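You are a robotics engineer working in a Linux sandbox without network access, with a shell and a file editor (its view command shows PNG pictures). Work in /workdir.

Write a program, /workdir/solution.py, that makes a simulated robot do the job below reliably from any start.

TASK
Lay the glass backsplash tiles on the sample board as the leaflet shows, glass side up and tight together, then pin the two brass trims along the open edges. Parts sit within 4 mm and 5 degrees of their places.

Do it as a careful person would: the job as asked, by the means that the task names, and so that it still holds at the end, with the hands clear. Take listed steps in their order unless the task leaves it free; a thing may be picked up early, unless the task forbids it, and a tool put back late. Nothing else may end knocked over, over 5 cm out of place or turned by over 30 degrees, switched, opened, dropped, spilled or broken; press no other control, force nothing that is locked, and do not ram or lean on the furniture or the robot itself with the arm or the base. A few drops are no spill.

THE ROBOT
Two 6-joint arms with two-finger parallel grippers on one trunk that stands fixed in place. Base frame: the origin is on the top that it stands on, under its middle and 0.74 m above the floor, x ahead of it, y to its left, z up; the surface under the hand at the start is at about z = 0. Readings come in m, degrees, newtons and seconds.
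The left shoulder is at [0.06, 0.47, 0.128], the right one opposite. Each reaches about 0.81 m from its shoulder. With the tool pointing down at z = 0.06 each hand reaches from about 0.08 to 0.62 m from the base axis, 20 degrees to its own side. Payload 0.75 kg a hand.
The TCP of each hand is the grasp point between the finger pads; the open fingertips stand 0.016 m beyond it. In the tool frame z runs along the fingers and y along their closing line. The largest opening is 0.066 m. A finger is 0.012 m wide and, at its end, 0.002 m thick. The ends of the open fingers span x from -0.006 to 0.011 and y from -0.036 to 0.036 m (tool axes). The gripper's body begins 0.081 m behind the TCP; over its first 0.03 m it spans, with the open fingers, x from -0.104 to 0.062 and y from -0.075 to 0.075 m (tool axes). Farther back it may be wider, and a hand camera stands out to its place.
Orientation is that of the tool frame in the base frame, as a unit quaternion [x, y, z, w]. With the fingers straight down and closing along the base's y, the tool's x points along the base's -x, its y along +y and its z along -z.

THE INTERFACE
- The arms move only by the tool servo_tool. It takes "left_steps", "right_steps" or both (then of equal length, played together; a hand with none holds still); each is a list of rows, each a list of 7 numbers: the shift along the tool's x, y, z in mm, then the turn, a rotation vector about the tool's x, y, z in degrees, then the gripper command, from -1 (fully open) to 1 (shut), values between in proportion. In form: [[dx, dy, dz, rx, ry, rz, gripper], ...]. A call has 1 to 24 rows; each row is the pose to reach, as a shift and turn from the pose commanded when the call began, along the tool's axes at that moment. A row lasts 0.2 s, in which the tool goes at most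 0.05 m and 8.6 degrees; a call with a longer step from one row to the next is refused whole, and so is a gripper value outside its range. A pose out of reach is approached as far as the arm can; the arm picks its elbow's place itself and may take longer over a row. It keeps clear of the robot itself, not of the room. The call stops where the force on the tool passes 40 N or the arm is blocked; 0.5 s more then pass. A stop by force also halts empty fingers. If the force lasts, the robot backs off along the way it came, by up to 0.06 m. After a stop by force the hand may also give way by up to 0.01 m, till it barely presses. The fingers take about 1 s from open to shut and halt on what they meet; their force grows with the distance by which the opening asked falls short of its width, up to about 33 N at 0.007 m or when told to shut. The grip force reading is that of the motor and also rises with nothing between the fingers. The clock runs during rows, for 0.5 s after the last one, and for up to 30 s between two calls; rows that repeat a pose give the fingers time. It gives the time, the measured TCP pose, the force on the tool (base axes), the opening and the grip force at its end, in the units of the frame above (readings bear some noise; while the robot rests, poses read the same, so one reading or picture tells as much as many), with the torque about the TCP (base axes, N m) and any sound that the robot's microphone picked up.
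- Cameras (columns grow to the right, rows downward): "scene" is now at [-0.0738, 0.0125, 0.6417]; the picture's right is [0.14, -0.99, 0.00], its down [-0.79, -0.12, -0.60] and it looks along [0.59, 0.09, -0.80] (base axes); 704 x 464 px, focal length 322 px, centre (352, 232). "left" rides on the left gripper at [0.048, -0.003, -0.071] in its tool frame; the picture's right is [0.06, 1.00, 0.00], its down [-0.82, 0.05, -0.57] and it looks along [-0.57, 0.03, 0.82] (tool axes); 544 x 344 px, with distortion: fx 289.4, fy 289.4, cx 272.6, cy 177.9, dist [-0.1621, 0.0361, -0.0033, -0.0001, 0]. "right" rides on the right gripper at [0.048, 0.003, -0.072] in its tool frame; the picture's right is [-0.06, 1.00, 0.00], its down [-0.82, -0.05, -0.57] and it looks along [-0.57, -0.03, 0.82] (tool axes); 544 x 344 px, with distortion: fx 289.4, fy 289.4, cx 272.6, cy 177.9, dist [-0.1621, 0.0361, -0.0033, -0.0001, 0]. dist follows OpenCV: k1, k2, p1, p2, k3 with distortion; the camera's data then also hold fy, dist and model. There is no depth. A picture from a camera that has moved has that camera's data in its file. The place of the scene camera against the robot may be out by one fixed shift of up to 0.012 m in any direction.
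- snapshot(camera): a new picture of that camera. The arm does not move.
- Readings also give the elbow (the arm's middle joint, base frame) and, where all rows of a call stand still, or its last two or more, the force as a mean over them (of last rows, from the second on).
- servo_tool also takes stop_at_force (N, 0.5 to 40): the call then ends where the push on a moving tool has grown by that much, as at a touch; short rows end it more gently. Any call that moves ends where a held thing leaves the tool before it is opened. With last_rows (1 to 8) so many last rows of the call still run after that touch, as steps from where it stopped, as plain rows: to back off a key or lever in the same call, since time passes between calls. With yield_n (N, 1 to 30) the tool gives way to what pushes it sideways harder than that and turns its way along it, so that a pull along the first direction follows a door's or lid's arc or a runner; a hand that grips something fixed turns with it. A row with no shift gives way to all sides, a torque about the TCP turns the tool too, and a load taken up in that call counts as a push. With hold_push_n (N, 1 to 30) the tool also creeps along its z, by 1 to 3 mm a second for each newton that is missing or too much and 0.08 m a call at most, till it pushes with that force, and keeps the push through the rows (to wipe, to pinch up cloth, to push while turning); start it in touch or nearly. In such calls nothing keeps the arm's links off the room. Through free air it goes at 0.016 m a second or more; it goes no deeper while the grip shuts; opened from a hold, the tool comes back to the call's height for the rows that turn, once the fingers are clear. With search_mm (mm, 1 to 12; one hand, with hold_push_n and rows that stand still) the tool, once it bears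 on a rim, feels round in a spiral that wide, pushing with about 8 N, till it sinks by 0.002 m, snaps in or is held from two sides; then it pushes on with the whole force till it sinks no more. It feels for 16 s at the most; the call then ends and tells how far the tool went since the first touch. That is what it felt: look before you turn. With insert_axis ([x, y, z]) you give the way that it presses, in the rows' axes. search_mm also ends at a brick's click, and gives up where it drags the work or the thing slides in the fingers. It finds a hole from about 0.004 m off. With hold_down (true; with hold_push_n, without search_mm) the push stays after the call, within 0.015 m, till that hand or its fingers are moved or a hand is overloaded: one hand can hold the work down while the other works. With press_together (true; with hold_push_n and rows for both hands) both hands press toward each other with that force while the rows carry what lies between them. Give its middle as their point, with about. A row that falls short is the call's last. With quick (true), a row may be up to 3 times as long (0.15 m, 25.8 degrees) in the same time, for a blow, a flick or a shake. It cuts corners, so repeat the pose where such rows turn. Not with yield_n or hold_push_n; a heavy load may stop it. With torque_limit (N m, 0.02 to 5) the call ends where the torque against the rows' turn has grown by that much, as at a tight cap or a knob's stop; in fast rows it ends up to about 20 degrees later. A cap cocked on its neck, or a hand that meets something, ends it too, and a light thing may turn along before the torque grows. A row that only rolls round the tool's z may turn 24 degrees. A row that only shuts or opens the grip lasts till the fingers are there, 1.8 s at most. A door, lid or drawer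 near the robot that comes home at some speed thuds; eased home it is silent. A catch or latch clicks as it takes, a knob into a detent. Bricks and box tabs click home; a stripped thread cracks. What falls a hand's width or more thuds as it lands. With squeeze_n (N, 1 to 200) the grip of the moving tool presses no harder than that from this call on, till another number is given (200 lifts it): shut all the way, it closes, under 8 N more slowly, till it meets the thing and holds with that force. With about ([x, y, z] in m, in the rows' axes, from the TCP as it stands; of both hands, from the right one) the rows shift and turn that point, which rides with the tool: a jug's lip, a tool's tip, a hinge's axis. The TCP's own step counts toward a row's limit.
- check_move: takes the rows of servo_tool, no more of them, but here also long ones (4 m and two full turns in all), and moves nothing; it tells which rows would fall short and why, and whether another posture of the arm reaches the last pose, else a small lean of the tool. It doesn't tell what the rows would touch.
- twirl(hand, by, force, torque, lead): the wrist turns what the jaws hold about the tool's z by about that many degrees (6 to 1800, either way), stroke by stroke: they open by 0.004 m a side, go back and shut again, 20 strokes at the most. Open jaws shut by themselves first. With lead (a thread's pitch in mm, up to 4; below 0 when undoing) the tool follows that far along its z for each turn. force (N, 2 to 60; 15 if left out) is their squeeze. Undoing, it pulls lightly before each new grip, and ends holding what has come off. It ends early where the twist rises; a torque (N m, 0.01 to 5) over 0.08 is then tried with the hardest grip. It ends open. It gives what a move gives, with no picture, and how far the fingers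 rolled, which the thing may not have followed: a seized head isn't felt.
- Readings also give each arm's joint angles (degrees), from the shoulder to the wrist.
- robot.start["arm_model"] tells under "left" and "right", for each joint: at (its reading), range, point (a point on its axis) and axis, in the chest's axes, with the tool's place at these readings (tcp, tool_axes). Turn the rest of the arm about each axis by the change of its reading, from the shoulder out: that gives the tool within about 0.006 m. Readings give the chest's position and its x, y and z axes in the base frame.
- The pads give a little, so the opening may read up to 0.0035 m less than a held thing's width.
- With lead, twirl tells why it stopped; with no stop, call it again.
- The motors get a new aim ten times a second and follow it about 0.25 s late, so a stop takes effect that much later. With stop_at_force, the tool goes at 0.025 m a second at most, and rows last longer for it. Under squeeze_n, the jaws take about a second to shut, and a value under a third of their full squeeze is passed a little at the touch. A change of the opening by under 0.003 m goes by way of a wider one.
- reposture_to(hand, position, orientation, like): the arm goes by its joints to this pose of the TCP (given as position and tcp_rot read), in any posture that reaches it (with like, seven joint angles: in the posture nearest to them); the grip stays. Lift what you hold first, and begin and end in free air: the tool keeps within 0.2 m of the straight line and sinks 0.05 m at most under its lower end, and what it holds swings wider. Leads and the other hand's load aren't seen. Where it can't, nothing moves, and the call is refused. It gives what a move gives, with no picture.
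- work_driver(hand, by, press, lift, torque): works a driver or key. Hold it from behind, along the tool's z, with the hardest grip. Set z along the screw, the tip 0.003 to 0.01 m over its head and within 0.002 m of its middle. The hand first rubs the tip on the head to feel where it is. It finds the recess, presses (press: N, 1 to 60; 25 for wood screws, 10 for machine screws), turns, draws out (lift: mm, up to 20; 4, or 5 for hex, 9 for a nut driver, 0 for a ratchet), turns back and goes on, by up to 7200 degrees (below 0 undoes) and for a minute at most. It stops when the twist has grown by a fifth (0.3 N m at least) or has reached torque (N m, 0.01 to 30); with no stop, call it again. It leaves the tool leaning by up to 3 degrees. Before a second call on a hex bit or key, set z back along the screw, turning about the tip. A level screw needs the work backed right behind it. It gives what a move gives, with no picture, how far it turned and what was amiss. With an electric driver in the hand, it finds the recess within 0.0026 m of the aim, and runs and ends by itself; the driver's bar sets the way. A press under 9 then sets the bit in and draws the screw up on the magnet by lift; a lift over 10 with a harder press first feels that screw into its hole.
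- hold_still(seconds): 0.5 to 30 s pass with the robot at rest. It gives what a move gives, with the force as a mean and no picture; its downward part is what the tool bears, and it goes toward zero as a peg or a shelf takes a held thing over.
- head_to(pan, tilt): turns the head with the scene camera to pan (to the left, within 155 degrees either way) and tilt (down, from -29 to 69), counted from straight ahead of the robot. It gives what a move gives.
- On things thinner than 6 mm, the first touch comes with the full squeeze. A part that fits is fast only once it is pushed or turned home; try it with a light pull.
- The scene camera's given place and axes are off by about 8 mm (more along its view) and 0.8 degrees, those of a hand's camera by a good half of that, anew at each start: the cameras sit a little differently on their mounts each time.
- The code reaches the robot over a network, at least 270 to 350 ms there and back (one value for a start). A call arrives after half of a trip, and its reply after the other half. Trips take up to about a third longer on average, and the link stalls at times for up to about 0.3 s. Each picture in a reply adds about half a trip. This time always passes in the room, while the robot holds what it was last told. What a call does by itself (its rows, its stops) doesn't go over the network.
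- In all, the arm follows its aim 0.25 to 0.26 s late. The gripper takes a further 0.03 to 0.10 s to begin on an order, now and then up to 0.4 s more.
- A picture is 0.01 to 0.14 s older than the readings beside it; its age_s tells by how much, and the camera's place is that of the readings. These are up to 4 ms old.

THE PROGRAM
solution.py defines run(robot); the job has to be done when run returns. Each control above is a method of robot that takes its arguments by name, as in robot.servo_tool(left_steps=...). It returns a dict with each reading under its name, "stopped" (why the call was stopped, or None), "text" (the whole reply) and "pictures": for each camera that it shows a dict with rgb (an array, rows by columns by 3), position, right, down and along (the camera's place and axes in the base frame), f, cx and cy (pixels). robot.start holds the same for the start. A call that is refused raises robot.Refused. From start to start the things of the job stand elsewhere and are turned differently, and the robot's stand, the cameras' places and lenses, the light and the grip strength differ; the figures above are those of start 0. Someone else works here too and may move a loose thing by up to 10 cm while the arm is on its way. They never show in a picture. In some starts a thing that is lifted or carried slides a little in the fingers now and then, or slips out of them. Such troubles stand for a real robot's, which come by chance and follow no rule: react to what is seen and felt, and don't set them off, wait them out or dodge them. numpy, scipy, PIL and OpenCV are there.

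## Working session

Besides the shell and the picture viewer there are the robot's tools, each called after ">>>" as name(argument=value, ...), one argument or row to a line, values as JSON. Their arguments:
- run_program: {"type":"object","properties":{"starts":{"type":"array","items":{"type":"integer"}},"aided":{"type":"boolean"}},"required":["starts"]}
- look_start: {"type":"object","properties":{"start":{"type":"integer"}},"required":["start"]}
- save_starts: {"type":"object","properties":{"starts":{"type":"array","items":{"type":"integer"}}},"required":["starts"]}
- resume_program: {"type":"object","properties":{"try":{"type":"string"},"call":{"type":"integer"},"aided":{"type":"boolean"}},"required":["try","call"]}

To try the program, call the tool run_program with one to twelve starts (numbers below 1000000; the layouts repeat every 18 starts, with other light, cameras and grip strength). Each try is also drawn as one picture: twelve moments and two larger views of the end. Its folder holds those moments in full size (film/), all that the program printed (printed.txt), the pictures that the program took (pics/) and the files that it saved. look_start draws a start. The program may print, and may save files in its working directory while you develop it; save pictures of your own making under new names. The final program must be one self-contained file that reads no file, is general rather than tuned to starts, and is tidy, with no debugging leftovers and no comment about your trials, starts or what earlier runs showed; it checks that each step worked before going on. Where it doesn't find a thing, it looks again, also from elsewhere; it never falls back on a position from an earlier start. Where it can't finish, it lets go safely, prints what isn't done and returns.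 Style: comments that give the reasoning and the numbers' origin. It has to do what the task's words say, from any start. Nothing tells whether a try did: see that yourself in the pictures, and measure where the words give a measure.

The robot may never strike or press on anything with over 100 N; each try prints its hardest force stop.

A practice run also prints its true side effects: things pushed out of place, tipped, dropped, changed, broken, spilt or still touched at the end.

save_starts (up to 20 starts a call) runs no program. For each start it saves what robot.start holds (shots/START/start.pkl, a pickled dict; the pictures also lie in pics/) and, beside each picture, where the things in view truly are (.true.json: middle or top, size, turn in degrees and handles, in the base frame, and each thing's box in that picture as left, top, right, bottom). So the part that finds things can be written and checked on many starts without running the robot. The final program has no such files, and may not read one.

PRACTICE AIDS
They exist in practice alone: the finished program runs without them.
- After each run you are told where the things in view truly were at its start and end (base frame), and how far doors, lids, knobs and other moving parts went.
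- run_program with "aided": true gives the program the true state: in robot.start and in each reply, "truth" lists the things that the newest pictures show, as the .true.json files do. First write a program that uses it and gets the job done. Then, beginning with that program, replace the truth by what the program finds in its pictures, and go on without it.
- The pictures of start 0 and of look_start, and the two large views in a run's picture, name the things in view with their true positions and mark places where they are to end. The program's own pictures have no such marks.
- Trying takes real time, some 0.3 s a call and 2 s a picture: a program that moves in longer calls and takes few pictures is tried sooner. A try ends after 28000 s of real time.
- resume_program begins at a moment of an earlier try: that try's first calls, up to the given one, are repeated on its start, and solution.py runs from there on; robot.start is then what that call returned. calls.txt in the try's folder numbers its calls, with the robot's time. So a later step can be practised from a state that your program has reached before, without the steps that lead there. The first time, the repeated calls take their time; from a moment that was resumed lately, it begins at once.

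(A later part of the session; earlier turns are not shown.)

```bash
cd /workdir; cat src/p4_things.py; cat src/p8_trim.py src/p9_run.py
```

```text
# ---------------------------------------------------------------------------
# Where things are
# ---------------------------------------------------------------------------

# The joints read off by constant angles, drawn anew at each start. With those
# known, the hand's pose is still out by about this much, changing with posture.
OFFSET_SIGMA = np.array([1.5, 1.5, 1.5, 3, 3, 3]) * DEG
LEFT_OVER = spread(1.8, 0.45)
# The share of an outline that has to lie on edges. Chance fits are more likely the
# wider the search; a part's fit may be weaker, as its colour is checked too.
SURE_SUPPORT, GOOD_SUPPORT, FAIR_SUPPORT = 0.8, 0.72, 0.6


class Calibration:
    """A Kalman filter over both arms' joint offsets and the board's place and heading."""

    def __init__(self):
        self.state = np.zeros(15)
        self.covariance = np.diag(np.r_[OFFSET_SIGMA, OFFSET_SIGMA, 1, 1, 10] ** 2)

    def board(self, state=None):
        x, y, angle = (self.state if state is None else state)[12:]
        return shift(x, y, BOARD_TOP) @ turn(2, angle)

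    def learn(self, arm, fit):
        """Takes in a fit of the board, made where the arm now stands. False if it makes no sense."""
        own = slice(0, 6) if arm.side == "left" else slice(6, 12)
        read, seen = arm.joints - arm.offsets, inverse(arm.hand) @ fit.pose

        def miss(state):
            return to_step(inverse(forward(arm.side, read + state[own]) @ seen) @ self.board(state))

        # Second try: the board is loose, and may have been moved since the last view.
        for moved in (self.covariance[12, 12] == 1, True):
            prior, covariance = self.state.copy(), self.covariance.copy()
            if moved:
                prior[12:] = *fit.pose[:2, 3], heading(fit.pose)
                covariance[12:, 12:] += np.diag([0.1, 0.1, 0.5]) ** 2
            state = prior
            for _ in range(3):
                slopes = np.array([miss(state + 1e-6 * step) - miss(state) for step in np.eye(15)]).T / 1e-6
                surprise = slopes @ (state - prior) - miss(state)
                weights = np.linalg.inv(slopes @ covariance @ slopes.T + fit.covariance + LEFT_OVER)
                gain = covariance @ slopes.T @ weights
                state = prior + gain @ surprise
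            if surprise @ weights @ surprise < 30:  # chi-square, 6 degrees of freedom
                self.state, self.covariance = state, covariance - gain @ slopes @ covariance
                return True
        return False


def refit(picture, shape, guess, prior, slack, covers=(), least=GOOD_SUPPORT):
    """Fits a shape where it should be, and also with the slack that a nudge would need. None if neither fits."""
    near, far = (fit_shape(picture, shape, guess, prior + more, covers) for more in (0, slack))
    # The far fit mustn't win merely by hiding a part of its outline.
    better = far.support > max(near.support + 0.05, least + 0.1) and (far.seen > 0.85 * near.seen or near.support < least)
    fit = far if better else near
    return fit if fit.support > least and fit.seen > 60 else None


class Thing:
    """The board or a loose part, followed from picture to picture."""

    least_support = GOOD_SUPPORT

    def __init__(self, pose, covariance, seen_from=None):
        self.pose, self.covariance, self.seen_from = pose, covariance, seen_from

    def follow(self, picture, shape, slack, covers=()):
        """Returns the support that the picture gives; zero if it doesn't show the thing."""
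        # The hand's hidden error changes with its way since the last picture.
        way = np.ones(6) if self.seen_from is None else to_step(inverse(self.seen_from) @ picture.hand)
        share = min(1.0, np.linalg.norm(way[:3]) / 0.1 + np.linalg.norm(way[3:]) / 0.5)
        prior = self.covariance + share * LEFT_OVER + spread(0.3, 0.1)
        fit = refit(picture, shape, self.pose, prior, slack, covers, self.least_support)
        if fit:
            self.pose, self.covariance, self.seen_from = fit.pose, fit.covariance, picture.hand
        return fit.support if fit else 0.0


class Part(Thing):
    """A loose part. Its colour is voted on by all pictures of it."""

    least_support = FAIR_SUPPORT

    def __init__(self, kind, pose, covariance, seen_from=None, rank=(True, 1.0), astray=False):
        super().__init__(pose, covariance, seen_from)
        self.kind, self.rank, self.astray = kind, rank, astray
        self.votes = {}
        # A glimpse tells neither where a part ends, nor which way up a trim lies.
        self.examined = kind in TILE_KINDS and rank[0]

    @property
    def raised(self):
        """Whether it is a tile that still lies on its narrow block."""
        return self.kind in TILE_KINDS and not self.astray

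    def vote(self, shades):
        for colour, shade in shades.items():
            self.votes[colour] = self.votes.get(colour, 0) + shade
        self.kind = max((kind for kind in TILE_KINDS + TRIM_KINDS if kind.size == self.kind.size),
                        key=lambda kind: self.votes[kind.colour])

    def agreement(self, pictures):
        """Follows the part through some pictures. Tells how well two or more of them show it in one and the same place."""
        seen = [(support, self.pose[:3, 3]) for picture in pictures if (support := self.follow(picture, part_shape(self.kind), 0))]
        if sum(support > GOOD_SUPPORT for support, _ in seen) < 2:
            return 0.0
        middle = np.mean([place for _, place in seen], 0)
        score = sum((support - FAIR_SUPPORT) * math.exp(-(math.dist(place, middle) / (8 * MM)) ** 2) for support, place in seen)
        # The outline of a backing also fits a tile that lies face up, so it has to fit clearly better.
        return score * (1 if face_up(self.pose) else 0.85)

    def overlaps(self, other):
        return any(box_distance(part_box(a.kind), (inverse(level(a.pose)) @ b.pose)[:3, 3] * (1, 1, 0)) < 6 * MM
                   and abs(a.pose[2, 3] - b.pose[2, 3]) < 0.03 for a, b in ((self, other), (other, self)))


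class Load:
    """A part in the fingers. hold is its pose in the hand's frame."""

    def __init__(self, part, hand):
        self.part, self.kind, self.taken_at = part, part.kind, hand
        # Shutting puts the part midway between the pads and square to them.
        hold = inverse(hand) @ part.pose
        across = int(np.abs(hold[1, :3]).argmax())
        self.width = self.kind.size[across]
        normal = hold[:3, across] * np.sign(hold[1, across])
        self.hold = to_pose(np.r_[0, 0, 0, np.cross(normal, (0, 1, 0))]) @ hold
        self.hold[1, 3] = 0

    def follow(self, picture):
        """Between the pads it can only slide and swing in their plane."""
        into_part = np.kron(np.eye(2), self.hold[:3, :3].T)
        prior, slack = (into_part @ covariance @ into_part.T
                        for covariance in (spread(1.5, 0.6, 1.2, 0.6, 1.2, 0.5), spread(6, 0.5, 4, 1, 6, 0.5)))
        fit = refit(picture, part_shape(self.kind), picture.hand @ self.hold, prior, slack, least=FAIR_SUPPORT)
        if fit:
            self.hold = inverse(picture.hand) @ fit.pose
        return fit is not None


def guess_spread(picture, guess, *sigmas):
    """The covariance of a guess whose height was assumed: if it lies lower, it is farther along the line of sight."""
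    ray = picture.camera[:3, 3] - guess[:3, 3]
    ray = guess[:3, :3].T @ ray * 12 * MM / ray[2]
    covariance = spread(*sigmas)
    covariance[:3, :3] += np.outer(ray, ray)
    return covariance


def sighted_parts(picture, kind, count, tilt):
    """Fits of the parts of one kind that a picture shows, with their looks. They may lie tilted by about tilt degrees."""
    for guess in part_guesses(picture, kind, 24 * MM, count):  # the usual height of a part's middle
        prior = guess_spread(picture, guess, 13.5 if kind in TRIM_KINDS else 6, 6, 4, tilt, tilt, 5)
        fit = fit_shape(picture, part_shape(kind), guess, prior)
        seen = looks(picture, kind, fit.pose)
        # The mosaic's many short edges never all show, and chance doesn't make such a pattern.
        sure = fit.support > (GOOD_SUPPORT if kind == MOSAIC else SURE_SUPPORT)
        if sure and fit.seen > 120 and -8 * MM < fit.pose[2, 3] < 55 * MM and max(seen.shades.values()) > 0.2:
            yield fit, seen


def tumbled_guesses(picture, kind):
    """Poses of a tile that may lie steeply tilted, on edge or face down, each with how unsure its roll is (degrees)."""
    length, width, thickness = kind.size
    # Its glass or its backing shows, maybe foreshortened.
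    for (colour, side), share in itertools.product(((kind.colour, 1), ("white", -1)), (1, 0.55)):
        patch = Kind(kind.name, (length, width * share, thickness), colour)
        turns = same_looks(patch)
        for guess, turned, roll in itertools.product(part_guesses(picture, patch, 18 * MM, 3), turns[:len(turns) // 2], range(30, 360, 30)):
            pose = guess @ turned @ turn(0, roll * DEG)
            ray = picture.camera[:3, 3] - pose[:3, 3]
            # The share of the width that this side would cover in a view from above.
            if abs(side * pose[:3, 2] @ ray / ray[2] - share) < 0.35:
                yield pose, 12
    # On edge, the rim of its glass shows as a stripe.
    stripe = kind._replace(size=(length, 6 * MM, width))
    for guess, roll in itertools.product(part_guesses(picture, stripe, width / 2 + 10 * MM, 4), (90, -90)):
        yield guess @ turn(0, roll * DEG), 2


def tumbled_tiles(picture, kind, plausible):
    """The tiles that fit at those of the guesses that are plausible."""
    for guess, roll in tumbled_guesses(picture, kind):
        if plausible(guess):
            fit = fit_shape(picture, part_shape(kind), guess, guess_spread(picture, guess, 5, 5, 5, roll, 8, 8))
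            if fit.support > GOOD_SUPPORT and fit.seen > 120 and apply(fit.pose, box_corners(part_box(kind)))[:, 2].min() > -8 * MM:
                yield Part(kind, fit.pose, fit.covariance, picture.hand, rank=(True, 2.0))


def rim_width(picture, kind, pose):
    """Over what width the brightness falls off at a white tile's nearest end; None if the view can't tell."""
    end = min(tile_ends(kind, pose), key=lambda end: (inverse(end) @ picture.camera)[0, 3])
    inside, _, height = (inverse(end) @ picture.camera)[:3, 3]
    across = np.linspace(6, -6, 49) * MM
    pixels = picture.pixels(apply(end, [[(x, y, 0) for y in np.linspace(-0.4, 0.4) * kind.size[1]] for x in across]))
    # A steeper view hides the ledge around the glass, and a flatter one shows a backing's side too.
    if not 0.13 < -inside / height < 0.33 or not picture.shows(pixels).all():
        return None
    light = sample(picture.light, pixels)
    falls = np.median(light[:-2] - light[2:], 1)
    return np.ptp(across[1:-1][falls >= falls.max() / 4]) if falls.max() > 0.05 else None


def bar_shape(length):
    return part_shape(SHORT_TRIM._replace(size=(length,) + SHORT_TRIM.size[1:]))


def trace_bar(picture, guess):
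    """Follows a brass bar both ways from a guess at a piece of it.

    Returns the middle and the length of the stretch that shows, and whether both of its ends do.
    """
    pose = guess
    for length, prior in ((0.1, spread(0.1, 8, 8, 1, 3, 5)), (0.15, spread(0.1, 2, 8, 1, 3, 1.5))):
        pose = fit_shape(picture, bar_shape(length), pose, prior).pose
    outline = Outline(picture, bar_shape(0.6), pose)
    strength = outline.strengths(3)[0].max(1)
    # Evidence for the bar at every 4 mm: the two long edges together. What doesn't show counts nothing.
    cells = np.round((outline.points[:, 0] + 0.3) / (4 * MM)).astype(int)
    evidence = np.bincount(cells, ramp(strength, 0.08, 0.3) - 0.55, 151)
    shown = np.bincount(cells, minlength=151) >= 2
    total = np.r_[0, np.cumsum(np.where(shown, evidence, -0.01))]
    gains = total[None, 76:] - total[:76, None]
    first, last = np.unravel_index(gains.argmax(), gains.shape) + np.array([0, 76])
    ended = shown[max(first - 3, 0):first].all() and shown[last:last + 3].all()
    return pose @ shift((first + last - 1) * 2 * MM - 0.3), (last - first) * 4 * MM, ended


def measure_trim(picture, middle, length):
    """The kind and the fit of a trim that was traced from end to end, or None."""
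    eye = picture.camera[:3, 3]
    for kind in TRIM_KINDS:
        # It looks longer or shorter than it is if it lies nearer or farther than guessed.
        pose = shift(*(middle[:3, 3] - eye) * (kind.size[0] / length - 1)) @ middle
        if -15 * MM < pose[2, 3] < 60 * MM:
            fit = fit_shape(picture, part_shape(kind), pose, spread(2.5, 3, 6, 1, 3, 0.7))
            if fit.support > GOOD_SUPPORT:
                return kind, fit
    return None


def pin_signs(picture, kind, pose):
    """How clearly pins show at both ends of a trim, were it rolled by 1, 2 or 3 quarter turns.

    A pin differs from what lies 9 mm before and after it along the bar; shadows and glare are wider.
    """
    signs = []
    for quarters in (1, 2, 3):
        patch = np.array([(x, y, z) for x in range(-4, 5) for y in (-1.5, 0, 1.5) for z in (1, 3, 5, 7)]) * MM
        ends = []
        for foot in pin_feet(kind):
            here, before, after = (sample(picture.rgb, picture.pixels(apply(pose @ turn(0, quarters * math.pi / 2), foot + patch + (x, 0, 0))))
                                   for x in (0, -9 * MM, 9 * MM))
            outside = np.maximum(np.maximum(np.minimum(before, after) - here, here - np.maximum(before, after)), 0)
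            # The mean over the pin's length, at the place along the bar where it is greatest.
            ends.append(np.linalg.norm(outside, axis=1).reshape(9, -1).mean(1).max())
        signs.append(min(ends))
    return np.array(signs)


def find_mount(arm):
    """Finds where the camera truly sits, from the open fingers in its picture."""
    picture = arm.picture()
    picture.camera, picture.free[4:-4, 4:-4] = arm.mount, 1
    # The task gives about 4 mm and 0.4 degrees for this error.
    turned = adjoint(arm.mount)
    fit = fit_shape(picture, finger_shape(arm.gap), np.eye(4), turned @ spread(4, 4, 5.5, 0.3, 0.3, 0.3) @ turned.T)
    if fit.support > 0.85:
        arm.mount = inverse(fit.pose) @ arm.mount
    return fit.support > 0.85


def find_board(picture, shape, covers=(), near=None):
    """The best fit of the board anywhere in a picture, or None."""
    wide = spread(12, 12, 12, 4, 4, 5)
    fits = [] if near is None else [fit_shape(picture, shape, near, wide, covers)]
    if not fits or fits[0].support < 0.85:
        fits += [fit_shape(picture, shape, guess, wide, covers) for guess in board_guesses(picture)]
    fits = [fit for fit in fits if fit.support > GOOD_SUPPORT and fit.seen > 500 and fit.covariance[:2, :2].trace() < (3 * MM) ** 2]
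    return max(fits, key=lambda fit: fit.support, default=None)


def find_trays(pictures, covers):
    """The poses of the trays that some pictures show, each by the picture that shows most of its outline."""
    fits = [fit_shape(picture, Shape([bevelled(TRAY)]), guess, spread(6, 6, 2, 0.5, 0.5, 3), covers)
            for picture in pictures for guess in tray_guesses(picture)]
    poses = []
    for fit in sorted(fits, key=lambda fit: -fit.support * fit.seen):
        if fit.support > GOOD_SUPPORT and fit.seen > 150 and all(distance(fit.pose, pose) > 0.2 for pose in poses):
            poses.append(fit.pose)
    return poses


def hand_pose(x, y, z, facing, lean=0.0):
    """A hand whose camera faces this way; the fingers lean that way too by lean."""
    return shift(x, y, z) @ turn(2, facing) @ turn(1, -lean) @ POINTING_DOWN


def vantage(target, height, facing, lean):
    """The hand at a height, with a point just under the fingertips in its picture."""
    hand = hand_pose(0, 0, height, facing, lean)
    eye, ray = apply(hand, (0.044, 0, -0.087)), hand[:3, :3] @ (-0.35, 0, 1)
    return shift(*(target - eye - ray * (target[2] - eye[2]) / ray[2])) @ hand


# ---------------------------------------------------------------------------
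# Pinning the trims
# ---------------------------------------------------------------------------

# In a trim's slot, x points to its stop and y to the tiles. It is stood on its pins short of both.
STAND_OFF = np.array([-12 * MM, -4.5 * MM, PIN_LENGTH])
# Fingers this far apart, with their tips this high over the board, keep a
# standing trim upright within 5 degrees, let it fall freely, and clear the tiles.
CAGE_GAP, CAGE_HEIGHT = 12.7 * MM, 11 * MM
# Sweeps across the holes: how far the hand goes to the side and how hard it ends pushing (N).
SWEEPS = [(2.5 * MM, 2.0), (-2 * MM, -1.2), (2.5 * MM, 3.0), (-1 * MM, -0.5)]
LIGHT_SQUEEZE, FULL_SQUEEZE, PRESS_FORCE = 3, 200, 6.0
CREEP_STEP = 1.2 * MM
PIN_SIGN = 37  # grey levels; pins give 45 or more, a patterned ground up to 30
SEATED = 3 * MM


class Trimmer(Tiler):

    def views_across(self, pose, height, leans):
        """Vantages on a trim from the side, from where both of its ends show."""
        for skew in (0, 15, 35):
            yield from self.views(pose[:3, 3], height, heading(pose) + np.array([90 - skew, 90 + skew, skew - 90, -skew - 90]) * DEG, leans)

    def examine(self, glimpse):
        """Finds out which trim was glimpsed, just where it lies, and which way its pins point."""
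        if glimpse.kind not in TRIM_KINDS:
            return super().examine(glimpse)
        self.loose.remove(glimpse)
        pose, best = level(glimpse.pose), None
        for attempt in range(4):
            views = list(itertools.islice(self.views_across(pose, 0.135 + 0.01 * attempt, (0, 15, -15)), 2))
            if not views or (best and best[0].support > 0.92):
                break
            picture = self.look(*views[attempt % len(views)])
            middle, length, ended = trace_bar(picture, pose)
            if length < 0.1:
                if attempt > 0:
                    break
                continue
            measured = ended and measure_trim(picture, middle, length)
            if not measured and glimpse.astray:
                # One that has fallen may lie too aslant to be traced, but then its kind is known.
                fit = refit(picture, part_shape(glimpse.kind), glimpse.pose, spread(4, 3), spread(12, 6), least=SURE_SUPPORT)
                measured = fit and looks(picture, glimpse.kind, fit.pose).whole and (glimpse.kind, fit)
            if measured and not self.is_fixed(picture, measured[0], measured[1].pose):
                kind, fit = measured
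                middle = fit.pose
                if best is None or fit.support > best[0].support:
                    best = fit, kind, picture
            pose = level(middle)
        if best:
            fit, kind, picture = best
            signs = pin_signs(picture, kind, fit.pose)
            roll = turn(0, (signs.argmax() + 1) * math.pi / 2 * (signs.max() > PIN_SIGN))
            part = Part(kind, fit.pose @ roll, spread(3, 1.5), picture.hand, (True, 2.0), glimpse.astray)
            part.examined = True
            self.loose = [other for other in self.loose if not other.overlaps(part) and not (other.kind == kind and other.examined)] + [part]

    def insert(self, slot):
        """Gets a trim's pins into their holes, which leave less play (0.6 mm) than the hand's error.

        Standing on its pins, the trim is slid against its stop, which sets it lengthwise.
        Then loose fingers sweep it sideways, and its own weight drops each pin in as it passes.
        """
        arm, place = self.fetch(slot.kind, slot.place)
        grip = inverse(slot.place) @ place
        standing = slot.place @ shift(*STAND_OFF) @ grip
        self.hover(arm, standing)
        self.lower(arm, standing)
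        grip = grip @ inverse(arm.load.hold)
        grip[2, 3] = CAGE_HEIGHT - slot.kind.size[2] / 2 + TIP_HALF_WIDTH * abs(grip[2, 0])
        part = self.release(arm)

        def at(x, y):
            return self.board.pose @ slot.place @ shift(x, y) @ grip

        def cage(x, y, **options):
            arm.move(CAGE_GAP, (at(x, y), SLIDE_STEP), **options)
            arm.reach(at(x, y), 1.5 * MM)

        cage(*STAND_OFF[:2])
        # The lightly shut fingers slip along the trim once it has met its stop.
        along = 6 * MM
        try:
            arm.move(0.0, (at(along, STAND_OFF[1]), SLIDE_STEP), pressing=True, squeeze_n=LIGHT_SQUEEZE)
        finally:
            arm.move(CAGE_GAP, pressing=True, squeeze_n=FULL_SQUEEZE)
        self.follow_board(arm, arm.picture())
        cage(along, STAND_OFF[1])
        for aside, force in SWEEPS:
            # Drifting on toward the stop keeps the trim against it.
            along += 2 * MM
            arm.move((at(along, aside), CREEP_STEP), force=(self.board.pose @ slot.place)[:3, 1] * force)
        arm.move((at(along, 0), CREEP_STEP))
        arm.move(slot.kind.size[1] + FINGER_PLAYS[1], (above(at(along, 0)), CAREFUL_STEP))
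        self.loose.remove(part)
        self.laid.append(slot)

    def seat_errors(self, slot):
        """How far the worse end of a trim lies from its place, by each view that shows it there with its pins down.

        In a slanting view from the side, an end that stands 9 mm high looks far out of line.
        """
        others, ends = [other for other in self.laid if other is not slot], pin_feet(slot.kind) * (1, 0, 0)
        for attempt in range(2):
            for arm, hand in itertools.islice(self.views_across(self.board.pose @ slot.place, 0.12, (15, 28)), 2):
                picture = self.look(arm, hand)
                if self.board.follow(picture, board_shape(others), BOARD_SLACK, self.covers() + [(slot_box(slot), self.board.pose)]):
                    place = self.board.pose @ slot.place
                    fit = refit(picture, laid_shape(slot, others), place, spread(1, 1, 1, 2, 0.4, 0.4), spread(3, 3, 5, 2, 3, 2))
                    if fit and pin_signs(picture, slot.kind, fit.pose)[1] < PIN_SIGN:
                        yield np.linalg.norm(apply(fit.pose, ends) - apply(place, ends), axis=1).max()
            if attempt == 0:
                self.locate_board()

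    def is_seated(self, slot, within):
        """Glare can shift the edges of brass, so a trim that looks just out of place gets a second look."""
        for error in itertools.islice(self.seat_errors(slot), 2):
            if not within <= error < 1.5 * within:
                return error < within
        return False

    def press(self, slot):
        """Presses a trim home with the shut fingertips."""
        tops = [slot.place @ turned @ shift(z=GRIP_DEPTH) @ grip_pose(slot.kind, lean) for turned in same_looks(slot.kind) for lean in LEANS]
        ways = self.room.ranked([Way(3 * top[2, 0] ** 2 + self.effort(arm, self.board.pose @ top), arm, [self.board.pose @ top], top)
                                 for arm in self.arms for top in tops], 1)
        if not ways:
            raise Trouble(f"no hand reaches the {slot.kind.name}")
        _, arm, _, top = ways[0]
        self.approach(arm, top)
        hand = self.board.pose @ top
        arm.move(2 * MM, shift(z=12 * MM) @ hand)
        arm.move((hand, SLIDE_STEP), force=np.array([0, 0, -PRESS_FORCE]))
        arm.move((above(hand), CAREFUL_STEP))

    def pin(self, slot):
        if self.is_open(slot):
            self.insert(slot)
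        # A trim that still stands on its pins would topple under the press, so look first.
        if self.is_seated(slot, 1.5 * SEATED):
            self.press(slot)
            if self.is_seated(slot, SEATED):
                return
        self.laid = [other for other in self.laid if other is not slot]
        self.loose.append(Part(slot.kind, self.board.pose @ slot.place, spread(5, 3), astray=True))
        raise Trouble(f"the {slot.kind.name} doesn't sit in its holes")


# ---------------------------------------------------------------------------
# The job
# ---------------------------------------------------------------------------

TRIES = 14  # for one step; a slip or a moved part costs two or three of them


class Job(Trimmer):

    def empty_hands(self):
        """Sets down what a hand still holds. Returns what was lost from one, as (kind, place)."""
        lost = []
        for arm in sorted(self.arms, key=lambda arm: arm.holding):
            if arm.holding:
                self.put_aside(arm)
            elif arm.load:
                lost.append((arm.load.kind, arm.hand[:3, 3]))
                opening, arm.load = arm.load.width + FINGER_PLAYS[0], None
                arm.move(opening)
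        return lost

    def insist(self, step, *arguments):
        """Tries a step till it works or the tries are used up. After a trouble, first finds what went astray."""
        missing = []
        for attempt in range(TRIES):
            try:
                missing += self.empty_hands()
                while missing:
                    self.look_for(*missing.pop())
                return step(*arguments)
            except Trouble as trouble:
                print(f"Trouble: {trouble}")
                if attempt == TRIES - 1:
                    raise
                if isinstance(trouble, Missing):
                    missing.append((trouble.kind, trouble.place))

    def work(self):
        self.insist(self.calibrate)
        self.insist(self.survey)
        for row in ROWS:
            for slot in row:
                self.insist(self.tile, slot, slot is row[-1])
        for row in ROWS[:-1]:
            self.insist(self.close_up, row[-1])
        for slot in TRIMS:
            self.insist(self.pin, slot)

    def finish(self):
        """Leaves the hands empty and clear of the work, as far as each of these steps succeeds."""
        self.deadline = math.inf
        for step in [self.empty_hands] * 2 + [functools.partial(self.park, arm) for arm in self.arms] * 2:
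            try:
                step()
            except Trouble as trouble:
                print(f"Trouble: {trouble}")


def run(robot):
    job = Job(robot)
    try:
        job.work()
    except (Trouble, OutOfTime) as trouble:
        print(f"Stopped, because {trouble}. Not in place:", ", ".join(slot.kind.name for slot in job.open_slots()) or "nothing")
    job.finish()
```

```bash
cd /workdir; export OMP_NUM_THREADS=1; cat dev/t.py; sed -n 1,140p src/p1_geometry.py | grep -n -i -E "trim|rail|BOARD_TOP|PIN|GRIP_DEPTH" ; grep -n -E "TRIM|RAIL|BOARD_TOP =|PIN_|GRIP_DEPTH" src/p1_geometry.py src/p5_plan.py | head -50; cat src/p5_plan.py | sed -n 120,334p
```

```text
# common test imports: the real sources + loaders
import glob,pickle,json,time,sys,os
for f in sorted(glob.glob('/workdir/src/p?_*.py')): exec(compile(open(f).read(),f,'exec'))
sys.path.insert(0,'/workdir/dev')
from view import sheet
np.set_printoptions(precision=2,suppress=True,linewidth=200)
U=np.array([1e3]*3+[1/DEG]*3)
def old(run):
    L=pickle.load(open(f'/workdir/runs/{run}/log.pkl','rb'));out=[];last=L[0];th={};hist=[]
    for d in L:
        if 'left_position' in d: last=d;hist.append(d)
        for t in d.get('truth',[]) or []:
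            key=t['name']
            if key.endswith('tile') or 'strip' in key: key=key+str(t['centre'])
            th[key]=t
        for c,p in d.get('pictures',{}).items():
            if c!='scene': out.append(dict(h=c,p=p,r=last,th=dict(th),tag=d['tag'],hist=list(hist[-6:])))
    return out
def readhand(h,p): return frame(np.array([p['right'],p['down'],p['along']]).T,p['position'])@inverse(given_mount(h))
def upim(pic,s=1):
    im=np.ascontiguousarray(pic.data['rgb'][::-1,::-1,::-1]);return cv2.resize(im,None,fx=s,fy=s,interpolation=cv2.INTER_CUBIC) if s!=1 else im
def dots(im,pic,shape,pose,col=(0,0,255),s=1,covers=()):
    o=Outline(pic,shape,pose,covers)
    for u in o.pixels: cv2.circle(im,tuple(np.round(((pic.size-1-u+.5)*s-.5)*16).astype(int)),12 if s==1 else 20,col,-1,cv2.LINE_AA,4)
    return im
def classim(pic):
    cols=dict(grey=(128,128,128),wood=(40,80,130),tray=(110,70,30),green=(0,255,0),teal=(200,200,0),blue=(255,0,0),white=(255,255,255),yellow=(0,230,255))
    im=sum(pic.colours[k][...,None]*np.array(c) for k,c in cols.items())*pic.free[...,None]
    return np.ascontiguousarray(np.clip(im,0,255).astype(np.uint8)[::-1,::-1])
def truepose(t,z=None): return shift(*t['centre'][:2],t['centre'][2] if z is None else z)@turn(2,t['yaw']*DEG)
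def findmount(h,p,gap):
    mount=given_mount(h);pic=Picture(p,mount,np.eye(4),gap);pic.free[4:-4,4:-4]=1
    cov=adjoint(mount)@spread(4,4,5.5,.3,.3,.3)@adjoint(mount).T
    f=fit_shape(pic,finger_shape(gap),np.eye(4),cov);return inverse(f.pose)@mount,f
def newlog(run): return pickle.load(open(sorted(glob.glob('/workdir/runs/*'+run))[-1]+'/log.pkl','rb'))
def getpic(L,i,cast=None):
    p=L['pics'][i];d=dict(p['data']);d['rgb']=cv2.imdecode(d['rgb'],1);pic=Picture(d,p['mount'],p['hand'],p['gap'],p.get('cast') if cast is None else cast);pic.index=i;return pic
def bundle(items,build,p0,names,iters=4,prior=3.0):
    "items: [pic,pose,covers]; build(params mm)->Shape with a fixed edge layout"
    p=np.array(p0,float)
    for it in range(iters):
        A=np.eye(len(p))/prior**2;b=-(p-p0)/prior**2;rs=[]
        for item in items:
            pic,pose,covers=item;sh=build(p);f=fit_shape(pic,sh,pose,spread(2,1),covers);item[1]=f.pose
            if f.support<.7: continue
            o=Outline(pic,sh,f.pose,covers);st,off=o.strengths(4);best=(st*np.exp(-.5*(off/1.5)**2)).argmax(1);i=np.arange(len(best));st,miss=st[i,best],off[i,best]
            w=st/(1+(miss/.7)**2)**2/.35**2*np.minimum(1,4/np.bincount(o.which)[o.which]);J=[]
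            for k in range(len(p)):
                q=p.copy();q[k]+=.002;o2=Outline(pic,build(q),f.pose,covers)
                J.append(np.sum((o2.pixels-o.pixels)*o.outward,1)/.002 if len(o2.pixels)==len(o.pixels) else 0*miss)
            J=np.array(J).T;J[np.abs(J)>20]=0;J=np.c_[J,np.ones(len(J))][:,:len(p)];S=o.slopes;N=np.linalg.inv(S.T@(S*w[:,None])+np.linalg.inv(spread(5,2)));K=J.T@(S*w[:,None])
            A+=J.T@(J*w[:,None])-K@N@K.T;b+=J.T@(w*miss)-K@N@(S.T@(w*miss));rs.append(f.support)
        p+=np.linalg.solve(A,b);print(it,len(rs),'support %.3f'%np.mean(rs))
    print(' '.join('%s=%.2f(%.2f)'%x for x in zip(names,p,np.sqrt(np.diag(np.linalg.inv(A))))));return p
1:"""Lays the glass tiles on the sample board as the leaflet shows, then pins the two brass trims.
7:    against its neighbours; a trim is slid till its pins drop into their holes, then pressed.
126:# upward as the leaflet draws it, with the fixed brass rails at left and top.
128:RAILS = [box_mm((-147, -72.5, 0), (-135, 114.5, 14), "brass"),
131:BOARD_TOP = 20 * MM
src/p1_geometry.py:128:RAILS = [box_mm((-147, -72.5, 0), (-135, 114.5, 14), "brass"),
src/p1_geometry.py:131:BOARD_TOP = 20 * MM
src/p1_geometry.py:144:LONG_TRIM = kind_mm("long brass trim", (262, 12, 14), "brass")
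src/p1_geometry.py:145:SHORT_TRIM = kind_mm("short brass trim", (187, 12, 14), "brass")
src/p1_geometry.py:146:PIN_LENGTH, PIN_FROM_END = 9 * MM, 25 * MM
src/p1_geometry.py:149:TRIM_KINDS = [SHORT_TRIM, LONG_TRIM]
src/p1_geometry.py:177:TRIMS = [trim_slot(SHORT_TRIM, HOLES[2:]), trim_slot(LONG_TRIM, HOLES[:2])]
src/p1_geometry.py:191:    x = kind.size[0] / 2 - PIN_FROM_END
src/p1_geometry.py:192:    return np.array([(sign * x, 0, -kind.size[2] / 2 - PIN_LENGTH) for sign in (-1, 1)])
src/p5_plan.py:11:GRIP_DEPTH, UNDER_FINGERS = 8.5 * MM, 1.7 * MM
src/p5_plan.py:29:    depth = min(GRIP_DEPTH, kind.size[2] - UNDER_FINGERS)
src/p5_plan.py:288:    boxes = [SLAB] + RAILS + [slot_box(slot) for slot in laid]
src/p5_plan.py:298:    if kind in TRIM_KINDS:
src/p5_plan.py:299:        feet, legs, margin = pin_feet(kind), PIN_LENGTH, 7 * MM
    def ranked(self, options, wanted):
        """Sorts ways to work low over the table by their full cost, and drops the impossible ones.

        Near its own body the robot is asked about each, till an arm has as many good ways as wanted.
        """
        options = [way._replace(cost=way.cost + self.strain(way.arm, *way.hands, *map(above, way.hands))) for way in options]
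        kept, good = [], Counter()
        for way in sorted((way for way in options if way.cost < math.inf), key=lambda way: way.cost):
            inside, inward, hand = max(((*self.crowding(way.arm, hand), hand) for hand in way.hands), key=lambda each: each[0])
            if inside < 0:
                kept.append(way)
            elif good[way.arm] < wanted:
                # Friction makes the command lie about 3 mm lower than the hand.
                count = way.arm.allowed([above(hand)] + [shift(*margin * inward[:2], -3 * MM) @ hand for margin in self.MARGINS])
                good[way.arm] += count > len(self.MARGINS)
                if count > 1:
                    kept.append(way._replace(cost=way.cost + self.CROWDED[count - 2]))
        return sorted(kept, key=lambda way: way.cost)

    def route(self, arm, goal, carried):
        """Poses on the way to a goal, the goal last. carried are points that ride with the hand."""
        start, end = arm.hand, arm.solve(goal, SAFE_LEEWAY / 2)
        if end is None:
            return [goal]

        def via(x, y, share, z=None):
            pose = forward(arm.side, arm.joints + share * (end - arm.joints))
            pose[:3, 3] = x, y, start[2, 3] + share * (goal[2, 3] - start[2, 3]) if z is None else z
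            return pose

        def cost(poses):
            joints, worst = arm.joints, 0.0
            for pose in poses:
                if arm.solve(pose, SAFE_LEEWAY / 2) is None:
                    return math.inf
                for joints in arm.line(joints, pose, TRAVEL_STEP):
                    load = apply(forward(arm.side, joints), carried)
                    worst = max(worst, self.intrusion(np.r_[self.bulk(arm.side, joints), load]), self.CLEAR_HEIGHT - load[:, 2].min(initial=1))
            return worst + len(poses) * MM

        (x0, y0), (x1, y1) = start[:2, 3], goal[:2, 3]
        inner = np.clip(min(x0, x1), 0.24, 0.34)
        routes = [[goal], [via(x0, y1, 0.7), goal], [via(x1, y0, 0.3), goal], [via(inner, y0, 0.2), via(inner, y1, 0.8), goal]]
        # A trim that is turned up on the way needs half its length of height for that.
        routes += [[via(x, y, share, 0.2), goal] for x, y, share in ((x0, y0, 0.1), (x1, y1, 0.9), (inner, y0, 0.3), (inner, y1, 0.7))]
        return min(routes, key=cost)


def finger_play(obstacles, kind, pose, grip):
    """How much wider than a part the fingers can open without meeting any (box, pose); 0 if they have no room."""
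    width = np.abs(grip[:3, 1]) @ kind.size
    for play in FINGER_PLAYS:
        # Heights are known to about 3 mm, so the finger's last 3 mm are left out.
        finger = np.array([(x, y, -z) for x in (-7, 0, 7) for y, z in ((-2, 3), (3, 3), (5.5, 8), (8, 13))]) * MM
        points = apply(pose @ grip, np.r_[on_finger(finger, width + play, 1), on_finger(finger, width + play, -1)])
        if all(box_distance(box, apply(inverse(place), points)).min() > 0 for box, place in obstacles):
            return play
    return 0.0


def grips(room, arms, kind, pose, crosswise=True, raised=False, obstacles=(), among=None):
    """For each grip that can be had on a part, its cost and the part's pose turned to suit it.

    Given grips to choose among, it is a quick check that keeps well away from the robot's body.
    """
    options = []
    arms = [arm for arm in arms if np.linalg.norm(pose[:3, 3] - shoulder(arm.side)) < 0.74]
    # Off its middle a part tends to turn in the fingers, so that is a last resort. Trims are too heavy for much of it.
    offset, count = (SHARED_GRIP, 3) if kind.colour == "brass" else (min(25 * MM, kind.size[0] / 5), 5)
    for steps, turned in itertools.product([0, -1, 1, -2, 2][:count], same_looks(kind if crosswise else GREEN)):
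        if among is not None and all(grip.along != steps * offset for grip in among):
            continue
        cramped = CRAMPED[finger_play(obstacles, kind, pose @ turned, grip_pose(kind, 0, steps * offset))] if obstacles else 0
        for arm, lean in itertools.product(arms, LEANS):
            grip = Grip(arm.side, lean, steps * offset)
            if among is None or grip in among:
                hand = pose @ turned @ grip_pose(kind, lean, grip.along)
                options.append(Way(cramped + (lean / (35 * DEG)) ** 2 + 1.7 * abs(steps), arm,
                                   [room.eased(arm, hand) if raised else hand], (grip, pose @ turned)))
    return {way.detail[0]: (way.cost, way.detail[1]) for way in reversed(room.ranked(options, 0 if among else 4))}


def cheapest(*sets):
    """The cost and the grip that suit some sets of grips best; the grip is None if they share none."""
    return min([(sum(each[grip][0] for each in sets), grip) for grip in set.intersection(*map(set, sets))] or [(math.inf, None)])


def drags(room, arms, kind, pose, obstacles):
    """Offsets by which a part can be drawn aside, each with its cost and that of a grip there."""
    among = [Grip(side, lean, 0.0) for side in SIDES for lean in LEANS[[0, 3, 4, 7]]]
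    outline = apply(pose, outline_points(kind.size[0] - 5 * MM, kind.size[1] - 5 * MM))

    def caught(points):
        return room.intrusion(points) // (10 * MM) + sum(np.sum(box_distance(box, apply(inverse(place), points)) == 0) for box, place in obstacles)

    for angle in np.arange(0, 360, 45) * DEG:
        direction = turn(2, heading(pose) + angle)[:3, 0]
        # Not all obstacles are known: sideways is the likelier way out, and no way should be tried twice.
        repeats = sum(math.dist(place, pose[:3, 3]) < 0.06 and direction @ tried > 0.5 for place, tried in room.drags)
        cost = 2 + 0.5 * abs(math.cos(angle)) + 3 * repeats
        for length in np.array([10, 25, 50, 75, 100]) * MM:
            if any(caught(outline + share * length * direction) > caught(outline) for share in (0.8, 1)):
                break
            there = grips(room, arms, kind, shift(*length * direction) @ level(pose), obstacles=obstacles, among=among)
            yield cost + length / (60 * MM) + cheapest(there)[0], length * direction


def touching_poses(kind, pose):
    """Ways for the shut fingertips to rest on a part's top, as (cost, hand)."""
    for along, facing, lean in itertools.product((0, -0.35, 0.35), np.arange(0, 360, 45) * DEG, LEANS[[0, 3, 4, 7]]):
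        top = apply(pose, (along * kind.size[0], 0, kind.size[2] / 2)) + (0, 0, TIP_HALF_WIDTH * abs(math.sin(lean)))
        yield (lean / (25 * DEG)) ** 2 + 8 * abs(along), hand_pose(*top, heading(pose) + facing, lean)


Handover = namedtuple("Handover", "cost giver first taker second meeting")


def plan_handover(room, arms, part, obstacles):
    """How one hand can lift a part that lies on its face or side, and hold it out for the other to take the right way up.

    first and second are the two hands in the part's frame, meeting is the part's pose in the air.
    """
    kind, rng = part.kind, room.draws
    roll, lying = as_it_lies(kind, part.pose)
    firsts, seconds = ([rolled @ turned @ grip_pose(sized, lean, along)
                        for along in (SHARED_GRIP, -SHARED_GRIP) for turned in same_looks(sized) for lean in LEANS[[0, 3, 4, 6, 7]]]
                       for rolled, sized in ((roll, lying), (np.eye(4), kind)))
    body = np.array(list(itertools.product(*np.linspace(HAND_BODY.low, HAND_BODY.high, 6).T)))
    lifts = []
    for giver, first in itertools.product(arms, firsts):
        hand = part.pose @ first
        cost = room.strain(giver, hand, above(hand)) + CRAMPED[finger_play(obstacles, kind, part.pose, first)]
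        if cost < math.inf:
            # The second grip lies on the part's other half, and keeps the grippers' bodies apart.
            matches = [index for index, second in enumerate(seconds) if first[:2, 3] @ second[:2, 3] < -SHARED_GRIP ** 2 / 2
                       and box_distance(HAND_BODY, apply(inverse(first) @ second, body)).min() > 5 * MM]
            lifts.append((cost + 3 * (roll[:3, 2] @ first[:3, 0]) ** 2, giver, first, matches))
    least = min((lift[0] for lift in lifts), default=0)

    def strain(arm, hand):
        joints = arm.solve(hand)
        if joints is None:
            return math.inf
        # A hand that isn't pointing down may bring its body or its wrist near the table.
        bulk = apply(hand, np.r_[box_corners(HAND_BODY), box_corners(WRIST)])
        return (room.strain(arm, hand, hand @ shift(z=-HOVER)) + room.intrusion(bulk) / (8 * MM)
                + 20 * ramp(bulk[:, 2].min(), 0.09, 0.04) + 0.2 * joints[3] ** 2 + ((joints[4] - 65 * DEG) / (45 * DEG)) ** 4)

    best = Handover(math.inf, *[None] * 5)
    # Few poses suit both arms, and which ones depends on how the part lies: so draw many between the arms.
    for _ in range(4000):
        if best.cost < least + 2.6:  # the meeting's height alone costs 1
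            break
        meeting = shift(*rng.uniform((0.22, -0.12, 0.2), (0.42, 0.12, 0.33)))
        meeting[:3, :3] = Rotation.from_quat(rng.normal(size=4)).as_matrix()
        place_cost = room.intrusion(apply(meeting, box_corners(part_box(kind)))) / (4 * MM) + 5 * meeting[2, 3]
        for cost, giver, first, matches in lifts:
            if cost + place_cost < best.cost and (cost := cost + place_cost + strain(giver, meeting @ first)) < best.cost:
                taker = arms[arms[0] is giver]
                for second in (seconds[index] for index in matches):
                    total = cost + strain(taker, meeting @ second) + 3 * second[2, 0] ** 2
                    if total < best.cost:
                        best = Handover(total, giver, first, taker, second, meeting)
    return best


def resting_places(kind, laid):
    """Flat places on the board to set a part down for the other hand, as (cost, pose)."""
    boxes = [SLAB] + RAILS + [slot_box(slot) for slot in laid]
    low, high = (np.array([getattr(box, end) for box in boxes]) for end in ("low", "high"))

    def heights(points, grown):
        inside = np.all((points[:, None, :2] >= low[:, :2] - grown) & (points[:, None, :2] <= high[:, :2] + grown), 2)
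        return np.where(inside, high[:, 2], -1).max(1)

    length, width, thickness = kind.size
    # A trim stands on its pins, which have to miss all joints and holes.
    feet, legs, margin = outline_points(0.8 * length, 0.8 * width), 0.0, 0.1 * MM
    if kind in TRIM_KINDS:
        feet, legs, margin = pin_feet(kind), PIN_LENGTH, 7 * MM
    # The part itself, and the room that the open fingers need.
    needed = np.r_[outline_points(length, width), outline_points(12 * MM, width + 26 * MM)]
    for x, y, angle in itertools.product(np.arange(-140, 141, 20) * MM, np.arange(-105, 106, 15) * MM, np.arange(0, 180, 30) * DEG):
        pose = shift(x, y) @ turn(2, angle)
        points = apply(pose, feet)
        under = np.r_[heights(points, margin), heights(points, -margin if legs else margin)]
        if under.min() < max(under.max(), 0) or np.linalg.norm(points[:, None, :2] - HOLES, axis=2).min() < 1.5 * margin:
            continue
        if heights(apply(pose, needed), 8 * MM).max() <= under[0] + 0.75 * legs:
            # Fingers may disturb laid tiles, so the bare board is better.
            yield (2.0 if under[0] > 0 else 0.0), shift(z=under[0] + legs + thickness / 2) @ pose


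# A finger's near and far edge from its tip up, in the hand's frame.
FINGER_SIDES = np.r_[np.linspace((4.9, 0, 0), (14.1, 0, -46), 24), np.linspace((-4.9, 0, 0), (-21.5, 0, -46), 24)] * MM
PUSH_HEIGHT, PUSH_RUN_UP = 2 * MM, 9 * MM


def pushing_poses(direction):
    """Ways for both fingertips to touch a tile's edge at the origin from behind a direction, as (cost, hand).

    Two fingertips side by side push a tile square, where one would let it jam askew.
    """
    for sign, lean in itertools.product((1, -1), LEANS):
        hand = hand_pose(0, 0, 0, math.atan2(sign * direction[1], sign * direction[0]), lean)
        points = apply(hand, FINGER_SIDES)
        points[:, 2] += (raised := PUSH_HEIGHT - points[:, 2].min())
        ahead = (points[points[:, 2] < 8 * MM] @ direction).max()
        # Fingers that hang over the tile press it down more than they push it.
        overhang = (points[points[:, 2] < 20 * MM] @ direction).max() - ahead
        # Facing the tile, the camera sees the rails behind it.
        cost = (lean / (35 * DEG)) ** 2 + 2 * ramp(overhang, 5 * MM, 10 * MM) + 0.5 * (sign < 0)
        yield cost, shift(*(-ahead * direction + (0, 0, raised))) @ hand
```

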